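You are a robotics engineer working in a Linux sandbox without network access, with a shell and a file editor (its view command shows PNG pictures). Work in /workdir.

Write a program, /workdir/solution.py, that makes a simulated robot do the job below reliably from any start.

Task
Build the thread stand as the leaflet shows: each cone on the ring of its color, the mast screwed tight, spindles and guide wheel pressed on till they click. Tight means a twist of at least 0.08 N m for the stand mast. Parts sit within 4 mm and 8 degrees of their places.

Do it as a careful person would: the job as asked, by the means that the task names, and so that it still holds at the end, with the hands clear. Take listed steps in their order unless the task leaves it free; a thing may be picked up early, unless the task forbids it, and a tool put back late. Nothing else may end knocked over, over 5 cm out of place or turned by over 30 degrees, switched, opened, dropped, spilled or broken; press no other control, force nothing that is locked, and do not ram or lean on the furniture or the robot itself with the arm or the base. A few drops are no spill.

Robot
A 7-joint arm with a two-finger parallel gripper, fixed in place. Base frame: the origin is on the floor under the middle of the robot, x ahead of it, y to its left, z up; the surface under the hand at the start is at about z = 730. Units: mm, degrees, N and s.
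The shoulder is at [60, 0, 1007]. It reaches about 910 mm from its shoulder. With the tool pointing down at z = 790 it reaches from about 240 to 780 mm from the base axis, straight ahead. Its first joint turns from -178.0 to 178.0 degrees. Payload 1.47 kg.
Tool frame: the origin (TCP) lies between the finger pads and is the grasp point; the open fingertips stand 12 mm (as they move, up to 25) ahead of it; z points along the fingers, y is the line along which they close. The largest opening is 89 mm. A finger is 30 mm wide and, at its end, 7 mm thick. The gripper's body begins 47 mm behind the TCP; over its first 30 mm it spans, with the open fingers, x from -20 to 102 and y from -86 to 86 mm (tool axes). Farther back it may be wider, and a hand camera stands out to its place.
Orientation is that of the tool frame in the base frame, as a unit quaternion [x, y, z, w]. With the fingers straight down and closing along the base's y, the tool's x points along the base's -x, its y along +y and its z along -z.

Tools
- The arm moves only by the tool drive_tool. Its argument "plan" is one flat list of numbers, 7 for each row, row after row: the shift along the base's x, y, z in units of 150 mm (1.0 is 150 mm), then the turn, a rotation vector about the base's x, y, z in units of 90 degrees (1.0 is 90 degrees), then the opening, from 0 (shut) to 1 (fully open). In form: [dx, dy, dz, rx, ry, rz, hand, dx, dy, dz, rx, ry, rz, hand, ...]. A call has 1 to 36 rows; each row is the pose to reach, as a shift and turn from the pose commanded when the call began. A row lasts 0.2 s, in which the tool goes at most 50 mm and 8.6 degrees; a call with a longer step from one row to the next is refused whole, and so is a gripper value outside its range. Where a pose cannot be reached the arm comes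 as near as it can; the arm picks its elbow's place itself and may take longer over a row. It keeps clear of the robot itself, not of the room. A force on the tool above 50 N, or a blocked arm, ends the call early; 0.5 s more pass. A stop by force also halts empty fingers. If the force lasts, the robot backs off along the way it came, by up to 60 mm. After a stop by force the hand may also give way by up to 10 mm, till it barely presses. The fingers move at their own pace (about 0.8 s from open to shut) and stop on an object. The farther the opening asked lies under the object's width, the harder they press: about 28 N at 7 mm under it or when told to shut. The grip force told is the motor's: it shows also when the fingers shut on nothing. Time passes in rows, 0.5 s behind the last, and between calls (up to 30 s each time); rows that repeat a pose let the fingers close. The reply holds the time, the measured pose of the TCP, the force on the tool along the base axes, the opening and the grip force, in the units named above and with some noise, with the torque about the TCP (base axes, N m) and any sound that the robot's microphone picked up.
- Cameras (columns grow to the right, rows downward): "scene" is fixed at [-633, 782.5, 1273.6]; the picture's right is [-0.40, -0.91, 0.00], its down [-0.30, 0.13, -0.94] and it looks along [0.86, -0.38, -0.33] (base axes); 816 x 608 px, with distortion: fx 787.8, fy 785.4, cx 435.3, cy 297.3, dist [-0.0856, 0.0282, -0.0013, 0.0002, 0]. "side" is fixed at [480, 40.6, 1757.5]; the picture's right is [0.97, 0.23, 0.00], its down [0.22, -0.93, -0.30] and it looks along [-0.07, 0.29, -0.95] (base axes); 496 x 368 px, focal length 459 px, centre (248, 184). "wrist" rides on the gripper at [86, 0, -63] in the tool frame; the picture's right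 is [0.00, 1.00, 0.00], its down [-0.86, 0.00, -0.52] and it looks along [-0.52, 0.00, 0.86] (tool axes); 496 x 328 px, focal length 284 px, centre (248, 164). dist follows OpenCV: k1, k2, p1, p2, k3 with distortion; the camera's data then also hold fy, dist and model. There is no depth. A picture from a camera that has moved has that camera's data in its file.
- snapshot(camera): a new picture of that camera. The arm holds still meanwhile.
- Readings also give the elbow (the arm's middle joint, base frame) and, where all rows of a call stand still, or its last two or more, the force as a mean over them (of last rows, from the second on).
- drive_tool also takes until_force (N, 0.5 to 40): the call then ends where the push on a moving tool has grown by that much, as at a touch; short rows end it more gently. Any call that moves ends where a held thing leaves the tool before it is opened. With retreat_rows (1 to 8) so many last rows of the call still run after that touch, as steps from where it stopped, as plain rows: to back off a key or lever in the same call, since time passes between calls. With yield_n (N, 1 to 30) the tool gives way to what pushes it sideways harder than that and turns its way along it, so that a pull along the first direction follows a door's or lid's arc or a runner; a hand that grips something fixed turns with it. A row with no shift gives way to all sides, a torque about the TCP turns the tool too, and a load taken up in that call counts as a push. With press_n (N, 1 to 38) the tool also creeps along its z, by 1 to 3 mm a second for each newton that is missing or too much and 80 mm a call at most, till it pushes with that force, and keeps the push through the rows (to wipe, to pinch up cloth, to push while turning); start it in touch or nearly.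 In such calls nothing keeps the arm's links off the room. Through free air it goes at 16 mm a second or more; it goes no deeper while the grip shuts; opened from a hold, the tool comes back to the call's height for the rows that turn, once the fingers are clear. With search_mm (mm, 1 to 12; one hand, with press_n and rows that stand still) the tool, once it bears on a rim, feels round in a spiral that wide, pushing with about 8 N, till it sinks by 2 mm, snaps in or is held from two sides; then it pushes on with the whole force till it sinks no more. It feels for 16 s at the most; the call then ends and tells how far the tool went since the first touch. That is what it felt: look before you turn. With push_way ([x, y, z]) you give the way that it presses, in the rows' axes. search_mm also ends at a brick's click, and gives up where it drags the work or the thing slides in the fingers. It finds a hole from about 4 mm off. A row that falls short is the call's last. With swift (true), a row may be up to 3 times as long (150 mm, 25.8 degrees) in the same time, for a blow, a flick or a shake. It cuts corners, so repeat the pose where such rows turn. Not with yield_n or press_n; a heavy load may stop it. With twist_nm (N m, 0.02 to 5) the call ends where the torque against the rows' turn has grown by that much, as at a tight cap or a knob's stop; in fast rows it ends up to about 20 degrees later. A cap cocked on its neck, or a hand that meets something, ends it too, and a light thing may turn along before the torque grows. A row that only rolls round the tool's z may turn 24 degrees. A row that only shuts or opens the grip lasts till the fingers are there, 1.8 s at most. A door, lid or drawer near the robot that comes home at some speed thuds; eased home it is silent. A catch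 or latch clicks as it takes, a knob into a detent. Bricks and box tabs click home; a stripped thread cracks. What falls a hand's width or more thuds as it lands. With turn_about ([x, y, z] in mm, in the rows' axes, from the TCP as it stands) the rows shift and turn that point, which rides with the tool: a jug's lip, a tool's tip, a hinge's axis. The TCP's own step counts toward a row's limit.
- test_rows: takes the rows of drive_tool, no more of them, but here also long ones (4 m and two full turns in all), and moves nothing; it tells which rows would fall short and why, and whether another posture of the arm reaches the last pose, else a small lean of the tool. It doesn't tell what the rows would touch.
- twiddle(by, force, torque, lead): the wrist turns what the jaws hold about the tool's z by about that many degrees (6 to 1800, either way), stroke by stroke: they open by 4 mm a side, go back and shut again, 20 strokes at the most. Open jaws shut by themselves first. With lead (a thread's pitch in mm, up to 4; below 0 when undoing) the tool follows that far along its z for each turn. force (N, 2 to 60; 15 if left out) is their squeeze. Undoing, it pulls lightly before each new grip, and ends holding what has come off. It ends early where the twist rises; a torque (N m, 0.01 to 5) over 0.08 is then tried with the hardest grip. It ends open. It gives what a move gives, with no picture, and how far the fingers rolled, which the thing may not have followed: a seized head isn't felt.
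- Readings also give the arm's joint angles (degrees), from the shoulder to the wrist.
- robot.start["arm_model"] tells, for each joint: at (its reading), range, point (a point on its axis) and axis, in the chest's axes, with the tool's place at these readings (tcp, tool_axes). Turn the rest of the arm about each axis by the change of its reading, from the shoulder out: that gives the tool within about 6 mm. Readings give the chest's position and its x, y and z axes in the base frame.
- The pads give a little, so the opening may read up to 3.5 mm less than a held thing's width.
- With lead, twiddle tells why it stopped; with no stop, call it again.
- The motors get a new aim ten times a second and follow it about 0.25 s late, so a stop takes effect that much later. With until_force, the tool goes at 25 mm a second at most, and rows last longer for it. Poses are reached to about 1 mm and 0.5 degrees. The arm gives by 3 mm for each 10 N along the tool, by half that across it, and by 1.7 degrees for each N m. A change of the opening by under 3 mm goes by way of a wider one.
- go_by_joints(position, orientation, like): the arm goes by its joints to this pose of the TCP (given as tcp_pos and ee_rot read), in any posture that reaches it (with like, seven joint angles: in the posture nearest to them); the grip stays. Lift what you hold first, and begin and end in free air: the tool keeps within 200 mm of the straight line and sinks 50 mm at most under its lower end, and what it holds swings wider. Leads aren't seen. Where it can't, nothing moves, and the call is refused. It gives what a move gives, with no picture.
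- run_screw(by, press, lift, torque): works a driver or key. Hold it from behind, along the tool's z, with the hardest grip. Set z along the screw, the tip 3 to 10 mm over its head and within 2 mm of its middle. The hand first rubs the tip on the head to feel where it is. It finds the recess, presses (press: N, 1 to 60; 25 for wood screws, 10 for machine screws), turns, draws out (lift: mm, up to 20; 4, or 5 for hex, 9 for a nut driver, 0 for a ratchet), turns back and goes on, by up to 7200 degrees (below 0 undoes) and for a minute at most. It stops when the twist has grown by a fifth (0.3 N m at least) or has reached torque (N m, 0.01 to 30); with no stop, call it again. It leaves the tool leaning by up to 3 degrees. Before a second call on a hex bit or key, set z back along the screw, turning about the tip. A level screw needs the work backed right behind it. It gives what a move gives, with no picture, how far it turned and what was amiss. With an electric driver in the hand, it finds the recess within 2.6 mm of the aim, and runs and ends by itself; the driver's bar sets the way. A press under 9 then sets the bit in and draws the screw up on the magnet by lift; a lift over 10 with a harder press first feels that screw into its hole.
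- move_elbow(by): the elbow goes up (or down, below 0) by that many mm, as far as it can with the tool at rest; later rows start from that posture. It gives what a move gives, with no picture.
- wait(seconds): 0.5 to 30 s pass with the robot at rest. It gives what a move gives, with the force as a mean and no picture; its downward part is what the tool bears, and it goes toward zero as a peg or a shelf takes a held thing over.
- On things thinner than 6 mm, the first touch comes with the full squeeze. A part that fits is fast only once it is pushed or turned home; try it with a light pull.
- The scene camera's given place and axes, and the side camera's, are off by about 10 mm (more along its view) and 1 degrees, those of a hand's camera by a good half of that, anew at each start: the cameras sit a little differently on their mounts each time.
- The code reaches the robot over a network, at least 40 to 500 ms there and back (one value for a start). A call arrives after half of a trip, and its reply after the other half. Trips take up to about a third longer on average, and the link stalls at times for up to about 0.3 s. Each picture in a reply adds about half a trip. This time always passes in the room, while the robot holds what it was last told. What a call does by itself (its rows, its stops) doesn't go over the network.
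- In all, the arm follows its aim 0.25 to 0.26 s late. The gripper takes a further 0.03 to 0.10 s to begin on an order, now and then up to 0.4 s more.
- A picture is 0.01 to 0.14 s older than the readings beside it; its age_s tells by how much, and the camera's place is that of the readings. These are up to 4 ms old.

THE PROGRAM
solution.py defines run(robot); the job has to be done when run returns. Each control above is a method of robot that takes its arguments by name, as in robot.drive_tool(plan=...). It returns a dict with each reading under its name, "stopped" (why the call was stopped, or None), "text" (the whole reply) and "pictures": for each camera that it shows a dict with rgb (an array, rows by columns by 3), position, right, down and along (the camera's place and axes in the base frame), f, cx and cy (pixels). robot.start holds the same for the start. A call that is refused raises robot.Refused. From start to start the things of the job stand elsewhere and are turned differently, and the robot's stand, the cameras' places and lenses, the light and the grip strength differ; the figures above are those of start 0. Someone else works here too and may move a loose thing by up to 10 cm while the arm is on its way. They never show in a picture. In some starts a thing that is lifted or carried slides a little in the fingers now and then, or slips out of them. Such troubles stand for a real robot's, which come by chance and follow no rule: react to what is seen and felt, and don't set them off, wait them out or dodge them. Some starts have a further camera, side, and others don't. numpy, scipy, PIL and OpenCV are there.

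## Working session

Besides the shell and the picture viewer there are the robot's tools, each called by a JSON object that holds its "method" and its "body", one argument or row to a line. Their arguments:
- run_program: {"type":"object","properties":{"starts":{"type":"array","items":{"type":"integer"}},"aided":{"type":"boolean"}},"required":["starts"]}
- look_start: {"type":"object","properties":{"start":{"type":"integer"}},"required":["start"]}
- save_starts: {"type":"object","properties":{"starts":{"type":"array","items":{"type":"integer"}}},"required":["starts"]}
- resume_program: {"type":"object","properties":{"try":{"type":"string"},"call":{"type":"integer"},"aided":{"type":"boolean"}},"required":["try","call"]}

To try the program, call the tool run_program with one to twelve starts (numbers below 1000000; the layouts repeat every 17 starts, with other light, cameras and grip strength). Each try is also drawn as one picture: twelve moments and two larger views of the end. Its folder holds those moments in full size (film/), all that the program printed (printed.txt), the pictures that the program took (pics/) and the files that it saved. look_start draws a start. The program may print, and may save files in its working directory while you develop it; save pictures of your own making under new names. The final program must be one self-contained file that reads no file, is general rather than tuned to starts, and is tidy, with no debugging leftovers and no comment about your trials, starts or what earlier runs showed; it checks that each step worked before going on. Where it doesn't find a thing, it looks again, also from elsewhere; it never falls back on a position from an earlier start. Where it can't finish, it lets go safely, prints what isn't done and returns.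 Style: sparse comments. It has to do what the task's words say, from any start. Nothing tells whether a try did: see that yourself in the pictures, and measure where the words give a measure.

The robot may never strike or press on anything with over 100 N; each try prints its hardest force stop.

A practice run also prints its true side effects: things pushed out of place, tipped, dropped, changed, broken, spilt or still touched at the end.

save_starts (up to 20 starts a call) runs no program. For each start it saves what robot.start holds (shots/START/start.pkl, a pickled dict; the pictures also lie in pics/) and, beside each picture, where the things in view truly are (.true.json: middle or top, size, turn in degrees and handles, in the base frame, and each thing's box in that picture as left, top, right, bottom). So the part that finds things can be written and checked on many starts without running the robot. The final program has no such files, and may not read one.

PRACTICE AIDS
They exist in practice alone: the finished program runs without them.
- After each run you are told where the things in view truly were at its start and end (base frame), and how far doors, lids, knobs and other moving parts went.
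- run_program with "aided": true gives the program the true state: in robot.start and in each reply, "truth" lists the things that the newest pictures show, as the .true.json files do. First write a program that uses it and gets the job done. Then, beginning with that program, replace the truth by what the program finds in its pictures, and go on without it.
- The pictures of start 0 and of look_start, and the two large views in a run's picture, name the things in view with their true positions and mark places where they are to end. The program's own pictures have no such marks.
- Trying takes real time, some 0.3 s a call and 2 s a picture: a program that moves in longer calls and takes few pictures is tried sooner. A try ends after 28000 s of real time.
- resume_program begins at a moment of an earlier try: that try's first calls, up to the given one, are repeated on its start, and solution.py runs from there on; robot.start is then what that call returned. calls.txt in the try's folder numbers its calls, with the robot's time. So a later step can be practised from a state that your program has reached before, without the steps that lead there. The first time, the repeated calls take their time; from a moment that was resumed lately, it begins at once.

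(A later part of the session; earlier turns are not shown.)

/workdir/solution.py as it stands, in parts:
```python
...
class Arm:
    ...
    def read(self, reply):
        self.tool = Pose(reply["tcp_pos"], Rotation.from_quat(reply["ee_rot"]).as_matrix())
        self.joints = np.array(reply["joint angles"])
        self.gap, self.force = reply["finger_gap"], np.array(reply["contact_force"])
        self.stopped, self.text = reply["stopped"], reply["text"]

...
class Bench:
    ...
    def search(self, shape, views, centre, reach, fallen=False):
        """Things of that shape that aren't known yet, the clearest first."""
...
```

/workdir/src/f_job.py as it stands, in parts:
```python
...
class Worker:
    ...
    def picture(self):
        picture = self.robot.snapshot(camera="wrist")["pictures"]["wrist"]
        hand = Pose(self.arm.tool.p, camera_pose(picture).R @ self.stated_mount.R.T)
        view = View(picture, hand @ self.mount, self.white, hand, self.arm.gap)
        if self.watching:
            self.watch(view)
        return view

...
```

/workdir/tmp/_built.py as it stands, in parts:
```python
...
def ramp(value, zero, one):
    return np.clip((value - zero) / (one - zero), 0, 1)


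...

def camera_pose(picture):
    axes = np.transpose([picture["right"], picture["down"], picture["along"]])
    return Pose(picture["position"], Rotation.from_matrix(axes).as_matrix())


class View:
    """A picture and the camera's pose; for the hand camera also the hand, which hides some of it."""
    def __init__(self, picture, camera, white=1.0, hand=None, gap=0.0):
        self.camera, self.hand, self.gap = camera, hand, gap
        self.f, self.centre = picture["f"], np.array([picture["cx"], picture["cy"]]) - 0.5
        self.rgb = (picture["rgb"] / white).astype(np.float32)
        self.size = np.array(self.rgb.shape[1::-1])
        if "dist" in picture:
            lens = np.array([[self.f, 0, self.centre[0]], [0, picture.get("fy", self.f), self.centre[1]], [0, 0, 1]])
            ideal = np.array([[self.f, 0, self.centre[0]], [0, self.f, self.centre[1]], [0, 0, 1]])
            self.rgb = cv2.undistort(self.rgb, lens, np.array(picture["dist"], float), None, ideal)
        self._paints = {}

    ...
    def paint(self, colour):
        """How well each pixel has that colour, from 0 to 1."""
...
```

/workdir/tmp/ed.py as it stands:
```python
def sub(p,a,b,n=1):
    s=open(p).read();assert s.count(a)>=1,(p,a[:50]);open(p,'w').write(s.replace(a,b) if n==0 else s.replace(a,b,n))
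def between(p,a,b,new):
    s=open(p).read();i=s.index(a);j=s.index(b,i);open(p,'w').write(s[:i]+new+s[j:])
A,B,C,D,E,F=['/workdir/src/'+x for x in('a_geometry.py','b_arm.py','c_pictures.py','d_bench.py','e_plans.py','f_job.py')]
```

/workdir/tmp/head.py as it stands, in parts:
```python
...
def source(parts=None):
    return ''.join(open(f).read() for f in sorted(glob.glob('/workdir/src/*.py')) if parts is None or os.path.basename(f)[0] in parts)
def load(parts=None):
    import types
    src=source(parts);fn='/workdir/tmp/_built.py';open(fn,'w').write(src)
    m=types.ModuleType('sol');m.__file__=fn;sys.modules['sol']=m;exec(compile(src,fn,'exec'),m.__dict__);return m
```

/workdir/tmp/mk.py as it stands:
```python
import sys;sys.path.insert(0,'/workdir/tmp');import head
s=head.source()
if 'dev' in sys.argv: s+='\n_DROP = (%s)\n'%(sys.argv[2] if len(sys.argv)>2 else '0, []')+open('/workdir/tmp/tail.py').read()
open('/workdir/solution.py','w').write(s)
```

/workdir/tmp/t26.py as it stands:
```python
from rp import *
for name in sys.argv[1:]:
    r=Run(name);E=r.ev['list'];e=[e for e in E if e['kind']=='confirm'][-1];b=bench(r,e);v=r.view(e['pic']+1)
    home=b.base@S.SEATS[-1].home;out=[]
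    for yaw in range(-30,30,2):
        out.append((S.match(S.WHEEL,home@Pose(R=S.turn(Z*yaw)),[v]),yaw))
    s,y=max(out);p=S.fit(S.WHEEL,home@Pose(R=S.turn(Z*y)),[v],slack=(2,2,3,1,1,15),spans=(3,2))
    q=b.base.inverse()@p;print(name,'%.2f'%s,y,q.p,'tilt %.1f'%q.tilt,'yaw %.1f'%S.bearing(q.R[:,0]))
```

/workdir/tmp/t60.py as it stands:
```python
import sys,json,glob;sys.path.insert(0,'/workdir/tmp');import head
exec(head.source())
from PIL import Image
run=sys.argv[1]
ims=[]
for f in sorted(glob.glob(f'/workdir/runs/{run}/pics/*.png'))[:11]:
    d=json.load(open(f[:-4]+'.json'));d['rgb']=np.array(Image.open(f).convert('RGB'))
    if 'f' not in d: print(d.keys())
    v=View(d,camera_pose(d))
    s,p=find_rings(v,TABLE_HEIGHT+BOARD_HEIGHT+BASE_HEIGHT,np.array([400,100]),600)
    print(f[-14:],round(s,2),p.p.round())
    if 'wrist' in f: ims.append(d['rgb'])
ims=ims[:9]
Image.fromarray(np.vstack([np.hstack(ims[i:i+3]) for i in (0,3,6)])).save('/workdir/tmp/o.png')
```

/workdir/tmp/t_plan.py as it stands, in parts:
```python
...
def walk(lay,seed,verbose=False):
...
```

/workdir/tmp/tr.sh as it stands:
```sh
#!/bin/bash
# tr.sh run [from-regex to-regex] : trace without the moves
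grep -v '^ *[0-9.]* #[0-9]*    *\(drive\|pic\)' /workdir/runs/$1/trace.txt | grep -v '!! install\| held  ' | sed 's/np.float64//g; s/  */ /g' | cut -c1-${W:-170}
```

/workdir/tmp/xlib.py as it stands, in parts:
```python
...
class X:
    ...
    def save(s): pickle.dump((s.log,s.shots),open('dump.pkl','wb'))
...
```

View /workdir/tmp/o.jpg

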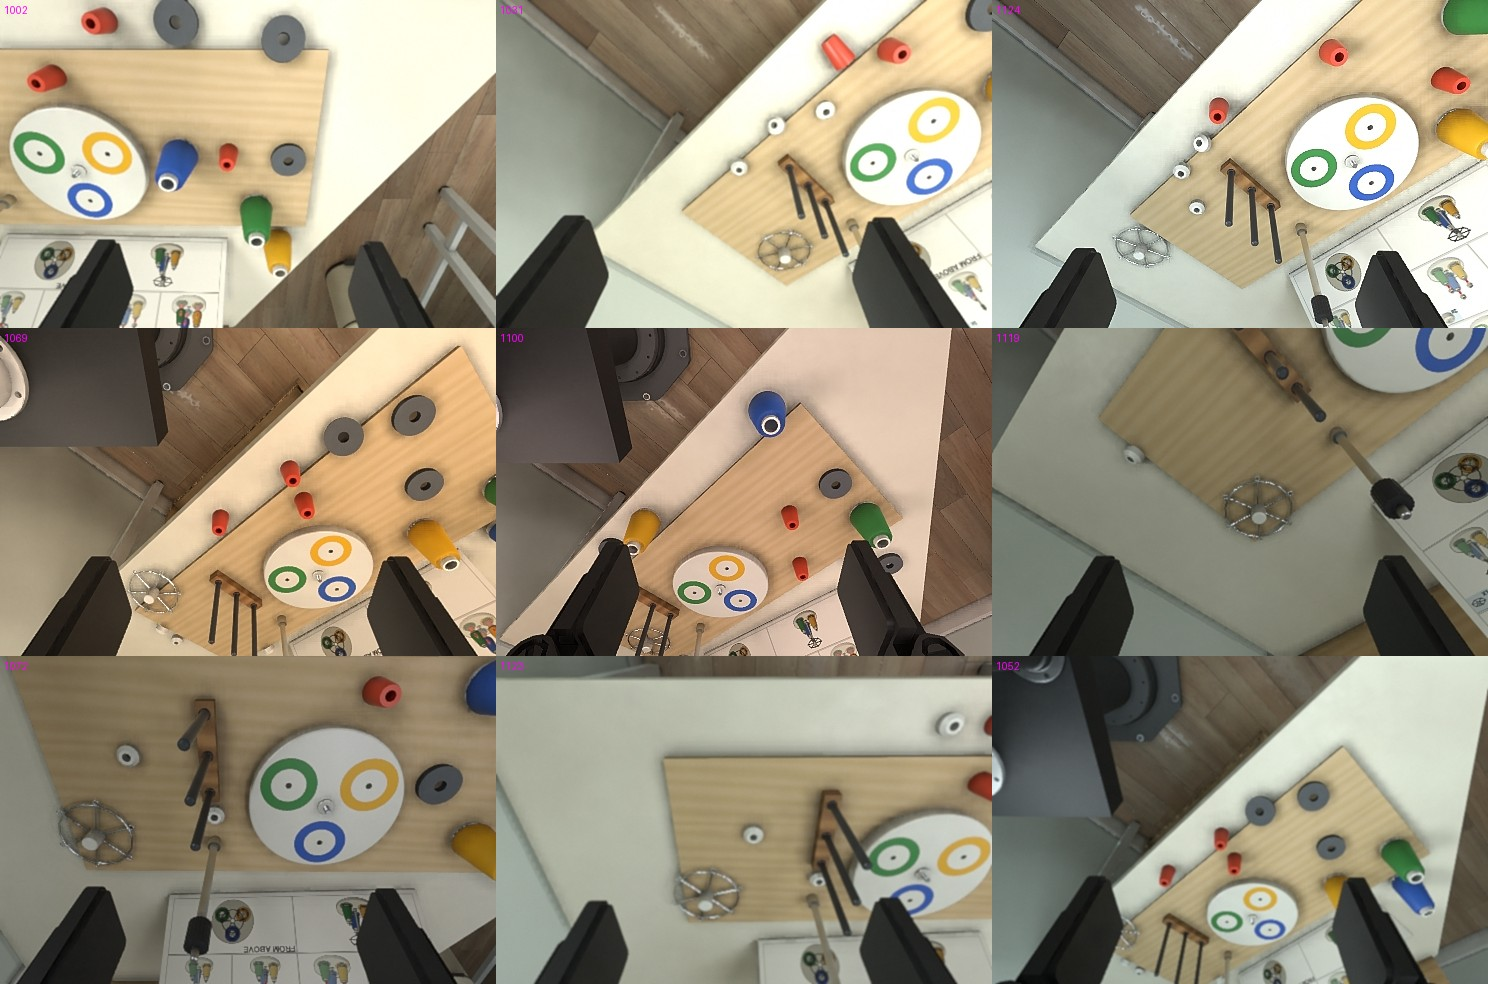

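```bash
cd /workdir/tmp && export OMP_NUM_THREADS=1 OPENBLAS_NUM_THREADS=1 && cat > e54.py <<'EOF'
from ed import *
sub(C,'''def camera_pose(picture):''','''def unclipped(rgb):
    """A picture with the red made up where overexposure has cut it off, so that gold keeps its hue."""
    red, green, blue = cv2.split(rgb.astype(np.float32))
    lacking = np.maximum(green + 0.45 * (green - blue) - red, 0)
    return np.dstack([red + lacking * ramp(red, 240, 250), green, blue])


def camera_pose(picture):''')
sub(C,'''(picture["rgb"] / white)''','''(unclipped(picture["rgb"]) / white)''')
EOF
python3 e54.py && cd /workdir && python3 tmp/t60.py 029_start109 && cat > tmp/t63.py <<'EOF'
import sys,json,glob;sys.path.insert(0,'/workdir/tmp');import head
exec(head.source())
from PIL import Image
ims=[]
for f in sys.argv[1:]:
    run,n=f.split(':');f=f'/workdir/runs/{run}/pics/{int(n):03d}_wrist.png'
    d=json.load(open(f[:-4]+'.json'));d['rgb']=np.array(Image.open(f).convert('RGB'))
    v=View(d,camera_pose(d))
    p=np.zeros_like(v.rgb)
    for c,col in dict(red=(255,0,0),gold=(255,200,0),green=(0,200,0),blue=(0,80,255),dark=(150,150,150)).items(): p+=v.paint(c)[...,None]*col
    ims.append(np.vstack([d['rgb'],p.clip(0,255).astype(np.uint8)]))
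Image.fromarray(np.hstack(ims)).save('/workdir/tmp/o.jpg',quality=90)
EOF
python3 tmp/t63.py 029_start109:15 029_start109:22 029_start109:26
```

```text
/000_scene.png 0.35 [574. 424. 761.]
s/000_side.png 0.77 [412. 409. 761.]
/000_wrist.png 0.45 [400. 409. 761.]
/008_wrist.png 0.85 [400. 409. 761.]
/011_wrist.png 0.85 [403. 409. 761.]
/015_wrist.png 0.63 [406. 409. 761.]
/018_wrist.png 0.18 [415. 295. 761.]
/022_wrist.png 0.65 [409. 409. 761.]
/026_wrist.png 0.87 [409. 409. 761.]
/030_wrist.png 0.04 [457. 172. 761.]
/033_wrist.png 0.06 [ 403. -173.  761.]
```

View /workdir/tmp/o.jpg

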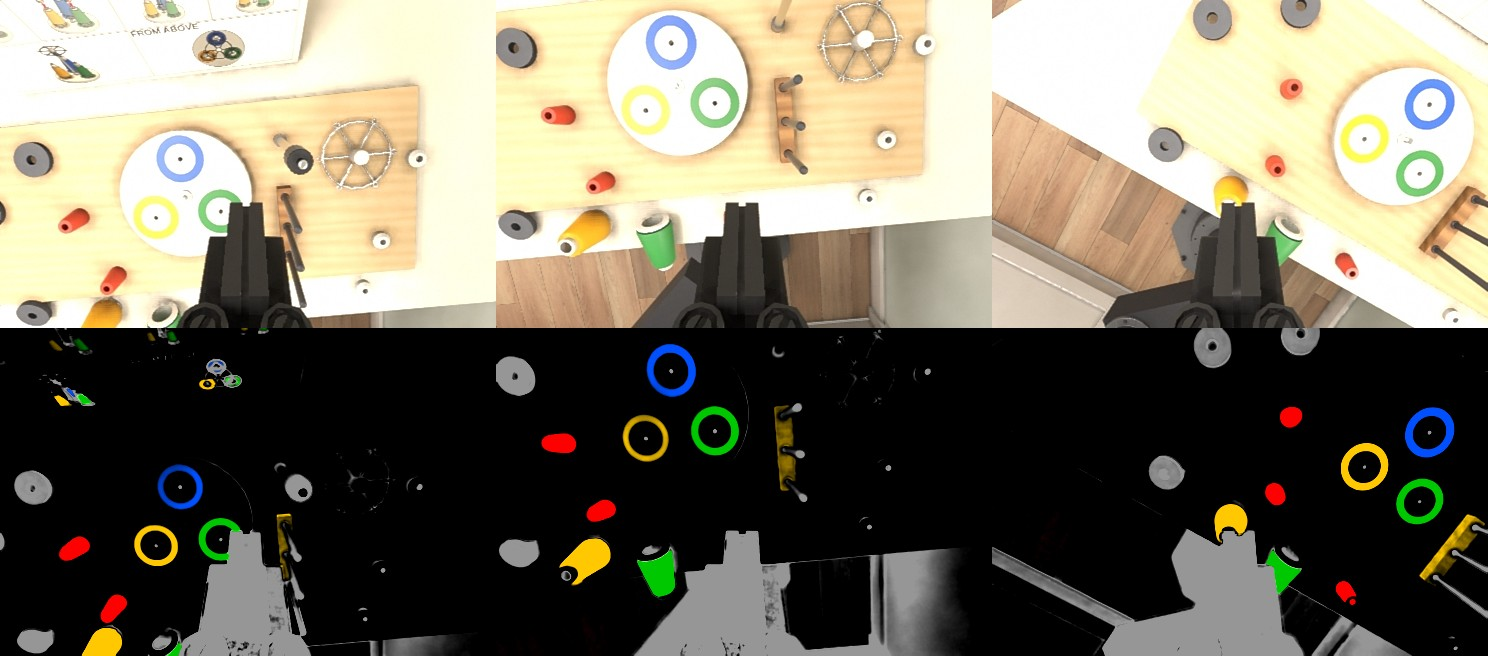

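```bash
cd /workdir && python3 tmp/mk.py dev
```

```text
(no output)
```

{"method": "run_program", "body": {
  "starts": [109,1002,1124,1069,1119,1123]
}}

```text
start 109: the program ran to its end; ended at 875 s after 430 calls; force stops 0; side effects: none; picture: runs/037_start109/film.png
truly, at the start (base frame, mm): felt pad middle [179.0, 636.0, 746.0], turned 143.0 degrees; cone holder middle [264.0, 517.0, 761.0], turned 137.0 degrees; gold thread cone middle [140.0, 385.0, 772.0], turned -95.0 degrees; cone retainer middle [542.0, 118.0, 748.0], turned -7.0 degrees; felt pad middle [62.0, 482.0, 741.0], turned 76.0 degrees; cone holder middle [217.0, 412.0, 761.0], turned -50.0 degrees; green thread cone middle [190.0, 283.0, 753.0], turned -38.0 degrees; cone retainer middle [459.0, 70.0, 737.0], turned -133.0 degrees; felt pad middle [301.0, 621.0, 746.0], turned 114.0 degrees; cone holder middle [295.0, 218.0, 750.0], turned -25.0 degrees; blue thread cone middle [229.0, 704.0, 783.0], turned 34.0 degrees; cone retainer middle [673.0, 171.0, 748.0], turned -58.0 degrees; cone spindle middle [501.0, 288.0, 810.0], turned -45.0 degrees; cone spindle middle [467.0, 254.0, 810.0], turned -45.0 degrees; cone spindle middle [433.0, 221.0, 810.0], turned -45.0 degrees; stand mast middle [562.0, 350.0, 836.0], turned -45.0 degrees
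truly, at the end (base frame, mm): felt pad middle [422.0, 351.0, 766.0], turned 97.0 degrees; cone holder middle [447.0, 448.0, 791.0], turned 128.0 degrees; gold thread cone middle [351.0, 421.0, 813.0], turned -122.0 degrees; cone retainer middle [448.0, 447.0, 863.0], turned 8.0 degrees; felt pad middle [350.0, 421.0, 766.0], turned -27.0 degrees; cone holder middle [351.0, 421.0, 791.0], turned -84.0 degrees; green thread cone middle [421.0, 351.0, 813.0], turned 173.0 degrees; cone retainer middle [422.0, 351.0, 863.0], turned -73.0 degrees; felt pad middle [448.0, 448.0, 766.0], turned 99.0 degrees; cone holder middle [422.0, 351.0, 791.0], turned -81.0 degrees; blue thread cone middle [448.0, 447.0, 813.0], turned -1.0 degrees; cone retainer middle [351.0, 422.0, 863.0], turned -36.0 degrees; cone spindle middle [448.0, 448.0, 815.0], turned -79.0 degrees; cone spindle middle [422.0, 351.0, 815.0], turned -72.0 degrees; cone spindle middle [351.0, 422.0, 815.0], turned -30.0 degrees; stand mast middle [407.0, 407.0, 861.0], turned -38.0 degrees
Trying again: the retainer slipped out of the fingers.
Trying again: the retainer slipped out of the fingers.

start 1002: the program ran to its end; ended at 681 s after 395 calls; force stops 0; side effects: none; picture: runs/037_start1002/film.png
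truly, at the start (base frame, mm): felt pad middle [343.0, 250.0, 743.0], turned 138.0 degrees; cone holder middle [502.0, 177.0, 761.0], turned -42.0 degrees; gold thread cone middle [689.0, 260.0, 772.0], turned 85.0 degrees; cone retainer middle [372.0, -301.0, 748.0], turned 155.0 degrees; felt pad middle [513.0, 268.0, 746.0], turned -119.0 degrees; cone holder middle [388.0, -51.0, 761.0], turned 124.0 degrees; green thread cone middle [606.0, 220.0, 783.0], turned -77.0 degrees; cone retainer middle [429.0, -443.0, 737.0], turned 145.0 degrees; felt pad middle [324.0, 118.0, 735.0], turned -145.0 degrees; cone holder middle [323.0, 29.0, 750.0], turned 57.0 degrees; blue thread cone middle [504.0, 104.0, 783.0], turned -10.0 degrees; cone retainer middle [601.0, -277.0, 748.0], turned -33.0 degrees; cone spindle middle [508.0, -200.0, 810.0], turned -90.0 degrees; cone spindle middle [460.0, -200.0, 810.0], turned -90.0 degrees; cone spindle middle [412.0, -200.0, 810.0], turned -90.0 degrees; stand mast middle [595.0, -200.0, 836.0], turned -90.0 degrees
truly, at the end (base frame, mm): felt pad middle [496.0, 1.0, 766.0], turned 52.0 degrees; cone holder middle [496.0, 0.0, 791.0], turned -82.0 degrees; gold thread cone middle [497.0, 0.0, 813.0], turned 51.0 degrees; cone retainer middle [583.0, -50.0, 863.0], turned -114.0 degrees; felt pad middle [583.0, -50.0, 766.0], turned -178.0 degrees; cone holder middle [583.0, -51.0, 791.0], turned 81.0 degrees; green thread cone middle [496.0, -100.0, 813.0], turned -142.0 degrees; cone retainer middle [496.0, -100.0, 863.0], turned 148.0 degrees; felt pad middle [496.0, -101.0, 766.0], turned -174.0 degrees; cone holder middle [496.0, -100.0, 791.0], turned 68.0 degrees; blue thread cone middle [583.0, -50.0,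 813.0], turned -1.0 degrees; cone retainer middle [496.0, 0.0, 863.0], turned -3.0 degrees; cone spindle middle [583.0, -50.0, 815.0], turned -89.0 degrees; cone spindle middle [496.0, -100.0, 815.0], turned -79.0 degrees; cone spindle middle [496.0, 0.0, 815.0], turned -77.0 degrees; stand mast middle [525.0, -50.0, 861.0], turned -95.0 degrees

start 1124: the program ran to its end; ended at 870 s after 408 calls; force stops 0; side effects: none; picture: runs/037_start1124/film.png
truly, at the start (base frame, mm): felt pad middle [386.0, 771.0, 742.0], turned 110.0 degrees; cone holder middle [390.0, 548.0, 761.0], turned -154.0 degrees; gold thread cone middle [458.0, 589.0, 783.0], turned -45.0 degrees; cone retainer middle [544.0, 175.0, 748.0], turned -87.0 degrees; felt pad middle [212.0, 577.0, 746.0], turned -76.0 degrees; cone holder middle [357.0, 387.0, 761.0], turned -103.0 degrees; green thread cone middle [306.0, 541.0, 783.0], turned 128.0 degrees; cone retainer middle [494.0, 209.0, 744.0], turned 27.0 degrees; felt pad middle [248.0, 443.0, 742.0], turned 158.0 degrees; cone holder middle [440.0, 237.0, 750.0], turned 95.0 degrees; blue thread cone middle [397.0, 650.0, 783.0], turned -45.0 degrees; cone retainer middle [619.0, 195.0, 748.0], turned 90.0 degrees; cone spindle middle [607.0, 324.0, 810.0], turned -45.0 degrees; cone spindle middle [573.0, 290.0, 810.0], turned -45.0 degrees; cone spindle middle [539.0, 256.0, 810.0], turned -45.0 degrees; stand mast middle [668.0, 385.0, 836.0], turned -45.0 degrees
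truly, at the end (base frame, mm): felt pad middle [528.0, 385.0, 766.0], turned -163.0 degrees; cone holder middle [527.0, 385.0, 791.0], turned 130.0 degrees; gold thread cone middle [458.0, 456.0, 813.0], turned -60.0 degrees; cone retainer middle [528.0, 386.0, 863.0], turned -57.0 degrees; felt pad middle [554.0, 483.0, 766.0], turned -106.0 degrees; green thread cone middle [527.0, 384.0, 813.0], turned 103.0 degrees; cone retainer middle [457.0, 457.0, 863.0], turned -175.0 degrees; felt pad middle [456.0, 457.0, 766.0], turned 127.0 degrees; cone holder middle [457.0, 457.0, 791.0], turned 142.0 degrees; blue thread cone middle [554.0, 483.0, 813.0], turned -97.0 degrees; cone retainer middle [554.0, 483.0, 863.0], turned 167.0 degrees; cone spindle middle [457.0, 457.0, 815.0], turned -47.0 degrees; cone spindle middle [528.0, 386.0, 815.0], turned -40.0 degrees; cone spindle middle [554.0, 483.0, 815.0], turned -149.0 degrees; stand mast middle [513.0, 442.0, 861.0], turned -52.0 degrees; thread guide wheel middle [513.0, 442.0, 956.0], turned 106.0 degrees

start 1069: the program ran to its end; ended at 858 s after 395 calls; force stops 0; side effects: none; picture: runs/037_start1069/film.png
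truly, at the start (base frame, mm): felt pad middle [118.0, 574.0, 746.0], turned 80.0 degrees; cone holder middle [206.0, 414.0, 750.0], turned -107.0 degrees; gold thread cone middle [318.0, 650.0, 783.0], turned 95.0 degrees; cone retainer middle [653.0, 179.0, 737.0], turned 96.0 degrees; felt pad middle [226.0, 623.0, 746.0], turned -45.0 degrees; cone holder middle [256.0, 438.0, 761.0], turned 111.0 degrees; green thread cone middle [230.0, 746.0, 783.0], turned -45.0 degrees; cone retainer middle [679.0, 398.0, 744.0], turned 176.0 degrees; felt pad middle [148.0, 485.0, 744.0], turned 28.0 degrees; cone holder middle [298.0, 300.0, 750.0], turned -180.0 degrees; blue thread cone middle [317.0, 796.0, 777.0], turned 107.0 degrees; cone retainer middle [602.0, 152.0, 744.0], turned 39.0 degrees; cone spindle middle [501.0, 359.0, 810.0], turned -45.0 degrees; cone spindle middle [467.0, 325.0, 810.0], turned -45.0 degrees; cone spindle middle [433.0, 291.0, 810.0], turned -45.0 degrees; stand mast middle [562.0, 421.0, 836.0], turned -45.0 degrees
truly, at the end (base frame, mm): felt pad middle [422.0, 421.0, 766.0], turned 53.0 degrees; cone holder middle [351.0, 492.0, 791.0], turned -93.0 degrees; gold thread cone middle [351.0, 492.0, 813.0], turned 32.0 degrees; cone retainer middle [448.0, 518.0, 863.0], turned 112.0 degrees; felt pad middle [448.0, 519.0, 766.0], turned -75.0 degrees; cone holder middle [422.0, 422.0, 791.0], turned 98.0 degrees; green thread cone middle [422.0, 422.0, 813.0], turned -73.0 degrees; cone retainer middle [351.0, 492.0, 863.0], turned -174.0 degrees; felt pad middle [351.0, 492.0, 766.0], turned 7.0 degrees; cone holder middle [448.0, 519.0, 791.0], turned -178.0 degrees; blue thread cone middle [448.0, 520.0, 813.0], turned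 16.0 degrees; cone retainer middle [422.0, 422.0, 863.0], turned 128.0 degrees; cone spindle middle [448.0, 518.0, 815.0], turned -11.0 degrees; cone spindle middle [422.0, 421.0, 815.0], turned -33.0 degrees; cone spindle middle [351.0, 492.0, 815.0], turned -12.0 degrees; stand mast middle [407.0, 477.0, 861.0], turned -2.0 degrees
Trying again: the fingers didn't get hold of the felt pad.
Trying again: the guide wheel slipped out of the fingers.

start 1119: the program ran to its end; ended at 704 s after 403 calls; force stops 0; side effects: none; picture: runs/037_start1119/film.png
truly, at the start (base frame, mm): felt pad middle [95.0, 682.0, 746.0], turned -45.0 degrees; cone holder middle [136.0, 552.0, 761.0], turned 48.0 degrees; gold thread cone middle [229.0, 811.0, 777.0], turned 28.0 degrees; cone retainer middle [339.0, 224.0, 744.0], turned 76.0 degrees; felt pad middle [155.0, 623.0, 746.0], turned -45.0 degrees; cone holder middle [81.0, 507.0, 761.0], turned -50.0 degrees; green thread cone middle [159.0, 746.0, 783.0], turned -45.0 degrees; cone retainer middle [218.0, 331.0, 737.0], turned 99.0 degrees; felt pad middle [146.0, 410.0, 743.0], turned 124.0 degrees; cone holder middle [279.0, 254.0, 750.0], turned -176.0 degrees; blue thread cone middle [220.0, 685.0, 783.0], turned -45.0 degrees; cone retainer middle [522.0, 141.0, 743.0], turned 78.0 degrees; cone spindle middle [430.0, 359.0, 810.0], turned -45.0 degrees; cone spindle middle [396.0, 325.0, 810.0], turned -45.0 degrees; cone spindle middle [362.0, 291.0, 810.0], turned -45.0 degrees; stand mast middle [491.0, 421.0, 836.0], turned -45.0 degrees
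truly, at the end (base frame, mm): felt pad middle [376.0, 519.0, 766.0], turned -74.0 degrees; cone holder middle [377.0, 518.0, 791.0], turned 21.0 degrees; gold thread cone middle [281.0, 494.0, 813.0], turned 14.0 degrees; cone retainer middle [280.0, 492.0, 863.0], turned 82.0 degrees; felt pad middle [350.0, 421.0, 766.0], turned -105.0 degrees; cone holder middle [350.0, 422.0, 791.0], turned -105.0 degrees; green thread cone middle [351.0, 422.0, 813.0], turned -107.0 degrees; cone retainer middle [376.0, 519.0, 863.0], turned 113.0 degrees; felt pad middle [280.0, 492.0, 766.0], turned 65.0 degrees; cone holder middle [280.0, 493.0, 791.0], turned 167.0 degrees; blue thread cone middle [378.0, 518.0, 813.0], turned -107.0 degrees; cone retainer middle [351.0, 421.0, 863.0], turned 172.0 degrees; cone spindle middle [280.0, 492.0, 815.0], turned -16.0 degrees; cone spindle middle [351.0, 421.0, 815.0], turned -30.0 degrees; cone spindle middle [377.0, 518.0, 815.0], turned 0.0 degrees; stand mast middle [336.0, 477.0, 861.0], turned -28.0 degrees

start 1123: the program ran to its end; ended at 756 s after 381 calls; force stops 0; side effects: none; picture: runs/037_start1123/film.png
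truly, at the start (base frame, mm): felt pad middle [434.0, 266.0, 746.0], turned -3.0 degrees; cone holder middle [318.0, -11.0, 750.0], turned -85.0 degrees; gold thread cone middle [584.0, 172.0, 783.0], turned -52.0 degrees; cone retainer middle [463.0, -299.0, 748.0], turned -155.0 degrees; felt pad middle [338.0, 207.0, 742.0], turned -69.0 degrees; cone holder middle [470.0, 192.0, 761.0], turned 135.0 degrees; green thread cone middle [642.0, 270.0, 783.0], turned 146.0 degrees; cone retainer middle [318.0, -71.0, 737.0], turned 180.0 degrees; felt pad middle [500.0, 97.0, 746.0], turned -90.0 degrees; cone holder middle [389.0, -9.0, 761.0], turned -155.0 degrees; blue thread cone middle [384.0, 114.0, 783.0], turned 57.0 degrees; cone retainer middle [547.0, -197.0, 748.0], turned -180.0 degrees; cone spindle middle [508.0, -200.0, 810.0], turned -90.0 degrees; cone spindle middle [460.0, -200.0, 810.0], turned -90.0 degrees; cone spindle middle [412.0, -200.0, 810.0], turned -90.0 degrees; stand mast middle [595.0, -200.0, 836.0], turned -90.0 degrees
truly, at the end (base frame, mm): felt pad middle [497.0, -100.0, 766.0], turned -80.0 degrees; cone holder middle [496.0, 1.0, 791.0], turned -38.0 degrees; gold thread cone middle [497.0, 0.0, 813.0], turned -46.0 degrees; cone retainer middle [496.0, -101.0, 863.0], turned -140.0 degrees; felt pad middle [495.0, 0.0, 766.0], turned -142.0 degrees; cone holder middle [583.0, -50.0, 791.0], turned 81.0 degrees; green thread cone middle [498.0, -101.0, 813.0], turned 92.0 degrees; cone retainer middle [583.0, -50.0, 863.0], turned -136.0 degrees; felt pad middle [583.0, -50.0, 766.0], turned -120.0 degrees; cone holder middle [497.0, -100.0, 791.0], turned -144.0 degrees; blue thread cone middle [584.0, -50.0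, 813.0], turned 49.0 degrees; cone retainer middle [496.0, 0.0, 863.0], turned -135.0 degrees; cone spindle middle [583.0, -50.0, 815.0], turned -91.0 degrees; cone spindle middle [496.0, -100.0, 815.0], turned -90.0 degrees; cone spindle middle [496.0, 0.0, 815.0], turned -35.0 degrees; stand mast middle [525.0, -50.0, 861.0], turned -94.0 degrees
```

```bash
cd /workdir && export OMP_NUM_THREADS=1 OPENBLAS_NUM_THREADS=1; python3 tmp/t26.py $(cd runs; ls -d 037_* 029_start91 029_start108 029_start110) 2>&1 | cut -c1-160; python3 tmp/anom.py 037 2>&1 | cut -c1-150 | head -70; W=150 tmp/tr.sh 037_start1124 | grep -i holder | head -30
```

```text
029_start108 0.51 2 [  0.2   0.1 182.3] tilt 0.2 yaw 1.6
029_start110 0.52 -2 [  0.3   0.1 182.3] tilt 0.1 yaw -0.4
029_start91 0.53 -2 [  0.1  -0.2 181.9] tilt 0.6 yaw 0.4
037_start1002 0.55 -2 [ -0.3  -0.1 182.1] tilt 0.3 yaw 1.3
037_start1069 0.56 0 [  0.2  -0.2 183.1] tilt 0.2 yaw -0.3
037_start109 0.58 -2 [ -0.3   0.2 182.1] tilt 0.4 yaw -1.3
037_start1119 0.46 -2 [ -0.1   0.  181.9] tilt 0.6 yaw -0.3
037_start1123 0.58 0 [ -0.1  -0.1 182.2] tilt 0.0 yaw -0.8
037_start1124 0.55 2 [ -0.1   0.1 182.7] tilt 0.3 yaw 1.1
== 037_start1002 lifts -0.5 0 -0.5 0 1 -0.5 0 0 0.5 -0.5 0 -1 0 -0.5 0 0 -1  #395 cpu 
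== 037_start1069 lifts 0 -0.5 0 -1 -1.5 1 -1 -0.5 -1 0.2 0 1.5 0.5 -0.5 -0.5 0 1  #395 cpu 
     5 felt pad:  282.4 #142 !! pick Setback the fingers didn't get hold of the felt pad
     5 felt pad:  282.4 #142 !! pick Setback the fingers didn't get hold of the felt pad
     5 felt pad:  284.5 #143 LOST felt pad [149.5 485.9 738.7] tilt 19.3@-135
     14 retainer: picked retainer cost 11.9 width 26.6 gap 26.9 tool tilt 19 [-15.3 -0.0 24.7] lean 60.0
     16 guide wheel:  809.2 #365 drive 17 follow<travel<deliver<install [447.5, 392.5, 1027.2] F [-3.8, 1.6, -2.4] gap 0.0 J3 20 J7 -49 stopped in row
     16 guide wheel:  812.6 #367 LOST guide wheel [447.7 395.1 990.4] tilt 3.7@-94
== 037_start109 lifts -0.5 -0.5 -1 0 -0.5 0 0 -1.5 -0.5 -2 0.5 -2 -0.5 0 0.5 0 -1 #430 cpu 1
     :  8.7 #3 go_by 0 assume<unwind<travel<look [387.7, 380.4, 1175.3] F [-0.3, -0.5, -0.5] gap 0.0 J3 1 J7 0 
     5 felt pad:  286.7 #159 go_by 0 assume<unwind<travel<deliver [386.2, 382.6, 1175.3] F [-1.2, -0.5, 0.2] gap 53.8 J3 2 J7 0 
     10 green cone: picked green cone cost 12.1 width 53.8 gap 54.3 tool tilt 40 [19.0 -0.0 30.3] lean -59.9
     10 green cone:  473.1 #259 go_by 0 assume<unwind<travel<deliver [386.1, 382.3, 1175.5] F [-0.1, -0.4, -0.5] gap 54.3 J3 0 J7 0 
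     14 retainer:  596.5 #331 drive 5 follow<move<rise<pick [671.4, 169.9, 797.6] F [-0.6, 0.6, 0.0] gap 0.1 J3 -3 J7 73 stopped in row 5: the held th
     14 retainer:  598.2 #332 !! pick Slip the retainer slipped out of the fingers
     14 retainer:  598.2 #332 !! pick Slip the retainer slipped out of the fingers
     14 retainer:  600.2 #333 LOST retainer [671.9 169.1 770.3] tilt 0.1@-149
     14 retainer:  657.7 #352 drive 20 follow<travel<deliver<install [609.1, 263.7, 987.1] F [-2.1, 3.1, 1.5] gap 0.3 J3 9 J7 -84 stopped in row 10: t
     14 retainer:  661.0 #354 LOST retainer [608.9 264.0 960.3] tilt 0.2@-28
== 037_start1119 lifts 0 -1 0 0 0 1 0 -1 -0.5 -1 -0.5 0.4 0 -0.5 0 -1 -2  #403 cpu 
     0 spindle:  96.0 #50 go_by 0 assume<unwind<travel<fetch [311.8, 435.2, 1175.8] F [-0.9, -0.2, 0.2] gap 26.6 J3 0 J7 0 
     12 retainer:  472.8 #304 go_by 0 assume<unwind<travel<deliver [311.4, 434.3, 1175.7] F [0.0, -0.7, -0.1] gap 26.7 J3 0 J7 0 
     14 retainer: picked retainer cost 9.9 width 26.6 gap 27.0 tool tilt 12 [13.2 0.0 28.4] lean -30.1
== 037_start1123 lifts -1 0 0.5 0.5 -1 0 0 -1.5 -2 -0.5 -2 0 0 0.5 0.5 1 -0.5 1 #381 cpu
     14 retainer: picked retainer cost 9.8 width 26.6 gap 26.9 tool tilt 30 [12.5 0.0 28.1] lean -30.0
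== 037_start1124 lifts 0.5 0 0.5 1.5 -0.3 2 1 0.5 0.5 2 -1.5 -1 0.5 0.5 0 1.5 0  cpu 99.27
     0 spindle:  133.6 #63 RELOCATED base [513.0 441.9 761.0] tilt 0.0@0 yaw 44.9
     2 spindle: FORCE  220.5 #117 drive 5 {'press_n': 12} press<push<enter<deliver [457.0, 457.2, 871.6] F [-5.6, -4.3, 11.9] gap 9.7 J3 7 J7 52 
     4 felt pad: picked felt pad cost 17.1 width 54.0 gap 54.1 tool tilt 59 [-17.3 -0.0 20.7] lean 75.2
     15 mast:  706.7 #378 confirm False lift 5.3 lost False
     15 mast:  717.0 #383 drive 9 {'until_force': 5} follow<move<pick<fetch [512.6, 442.0, 946.0] F [0.4, -1.8, -0.2] gap 24.7 J3 5 J7 68 stopped in r
     15 mast:  778.3 #384 twidd 0 {'by': 1440, 'force': 15, 'torque': 0.15, 'lead': (1.25)} twiddle<screw<drive_home<install [513.1, 441.9, 943.
     15 mast:  830.6 #385 twidd 0 {'by': 1440, 'force': 15, 'torque': 0.15, 'lead': (1.25)} twiddle<screw<drive_home<install [512.9, 441.9, 941.
     15 mast:  831.9 #386 drive 2 set_opening<release<drive_home<install [512.9, 441.8, 941.8] F [0.0, -0.3, 0.0] gap 37.5 J3 13 J7 13 
 60.8 #40 identify ['blue cone', 'gold cone', 'green cone', 'cone holder', 'felt pad', 'mast', 'spindle', 'guide wheel', 'retainer'] {} True [('retain
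 103.3 #46 thing cone holder [390.1 548.2 741.0] tilt 0.0@34 mid [390.1 548.2 761. ] score 0.88
 103.3 #46 thing cone holder [357.5 387.0 741.0] tilt 0.0@179 mid [357.5 387. 761. ] score 0.88
 103.3 #46 thing cone holder [439.9 237.7 730.0] tilt 0.0@22 mid [439.9 237.7 750. ] score 0.81
 351.6 #182 ==== install 6 cone holder
 357.5 #185 inspected cone holder [357.0 386.7 741.0] tilt 0.0@177 mid [357. 386.7 761. ]
 370.7 #191 picked cone holder cost 5.8 width 27.1 gap 27.7 tool tilt 15 [-7.9 0.0 38.7] lean 15.0
 386.5 #200 ==== install 7 cone holder
 390.8 #203 inspected cone holder [389.7 548.0 741.0] tilt 0.0@-148 mid [389.7 548. 761. ]
 400.9 #208 picked cone holder cost 2.3 width 27.1 gap 27.5 tool tilt 0 [-0.3 0.0 39.5] lean -0.2
 418.0 #217 ==== install 8 cone holder
 423.0 #220 inspected cone holder [439.9 237.8 730.0] tilt 0.0@113 mid [439.9 237.8 750. ]
 435.5 #227 picked cone holder cost 2.4 width 27.1 gap 27.6 tool tilt 0 [0.3 0.0 38.9] lean 0.2
```

```bash
cd /workdir && W=150 tmp/tr.sh 037_start1124 | grep -E "confirm" | sed -n 7,13p; cat tmp/sh.py | head -30
```

```text
 386.5 #200 confirm True lift 1.0 lost False
 418.0 #217 confirm True lift 0.5 lost False
 454.6 #239 confirm True lift 0.5 lost False
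 488.5 #256 confirm True lift 2.0 lost False
 524.0 #275 confirm True lift -1.5 lost False
 562.8 #294 confirm True lift -1.0 lost False
 597.2 #316 confirm True lift 0.5 lost False
# sh.py scale cols run:n ... : pictures side by side
from rp import *
sc,cols=float(sys.argv[1]),int(sys.argv[2]);ims=[];R={}
for a in sys.argv[3:]:
    name,ns=a.split(':');r=R.setdefault(name,Run(name))
    for n in ns.split(','):
        if n.startswith('c'):
            n=[int(m.group(2)) for l in r.trace if (m:=re.search(r'#(\d+) +pic (\d+) ',l)) and int(m.group(1))>=int(n[1:])][0]
        im=cv2.resize(cv2.imread(r.files[int(n)]),None,fx=sc,fy=sc,interpolation=cv2.INTER_CUBIC);cv2.putText(im,f'{name[-2:]}:{n}',(4,16),0,.55,(0,0,255),2);ims.append(im)
while len(ims)%cols: ims.append(ims[0]*0)
cv2.imwrite('o.jpg',np.vstack([np.hstack(ims[i:i+cols]) for i in range(0,len(ims),cols)]))
```

View /workdir/runs/037_start1124/film.png

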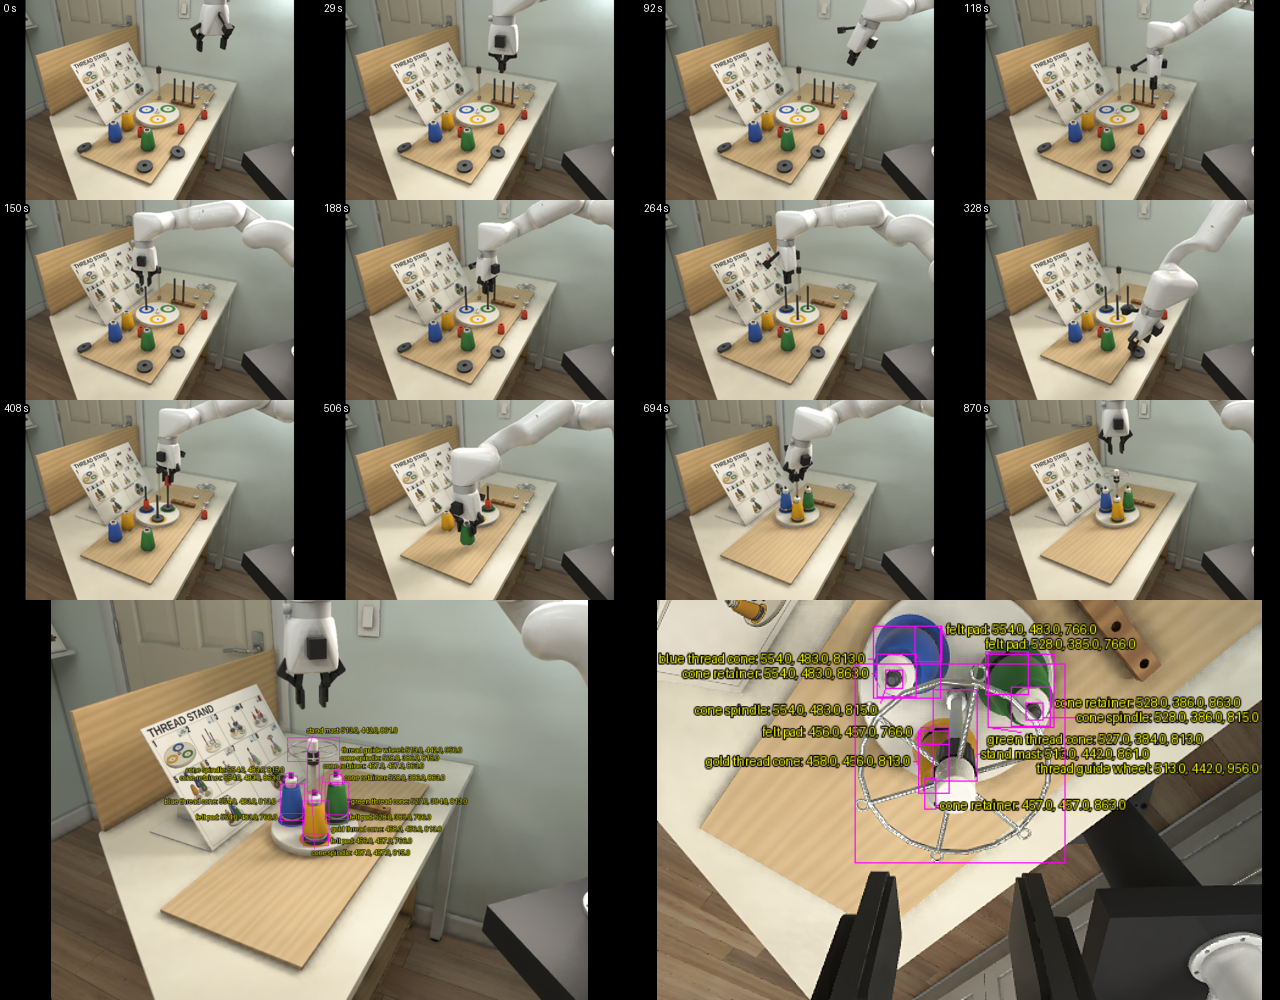

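```bash
cd /workdir && python3 tmp/mk.py && python3 - <<'EOF'
import ast,re,collections
src=open('solution.py').read();t=ast.parse(src)
names=collections.Counter(re.findall(r'[A-Za-z_]\w*',src))
defs=set()
for n in ast.walk(t):
    if isinstance(n,(ast.FunctionDef,ast.ClassDef)): defs.add(n.name)
    if isinstance(n,ast.Name) and isinstance(n.ctx,ast.Store): defs.add(n.id)
    if isinstance(n,ast.Attribute) and isinstance(n.ctx,ast.Store): defs.add(n.attr)
    if isinstance(n,ast.alias): defs.add(n.name)
print('used once:',[d for d in defs if names[d]<2])
print('longest',max(map(len,src.splitlines())),'lines',len(src.splitlines()))
print([l for l in src.splitlines() if re.search(r'\bopen\(|pickle|truth|trace\b|_DROP|print\(',l)])
print([l.strip() for l in src.splitlines() if l.strip().startswith('#')])
EOF
md5sum solution.py
```

```text
used once: ['__matmul__', '__getitem__', 'numpy', '__len__']
longest 128 lines 1974
['    def retrace(self, poses):', '                    arm.retrace([start] + poses)', '                print(f"Trying again: {reason}.")', '            print(f"Trying again: {slip}.")', '        print(f"Not finished: {reason}. Still to be fitted: {left}.")']
["# The base's frame lies in the middle of its top, with x toward the blue ring.", "# The board's frame lies in the middle of its top, with y toward the leaflet.", '# The leaflet is an A3 card; its frame lies in the middle of its lower edge.', '# entry: how far over its home a part meets its post. drop: how far over its home it may be let go.', '# Hue, its tolerance, and the saturations between which a pixel begins to count.', "# In the board's frame: the table's backboard along y, and the wall along x.", "# Where to try when a part bears on its post's end: across the fingers, and along their line.",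 "# Each push's force, and how far the part must have sunk for the next push to follow."]
09f73adf9ae0346fc314f6670939aafe  solution.py
```

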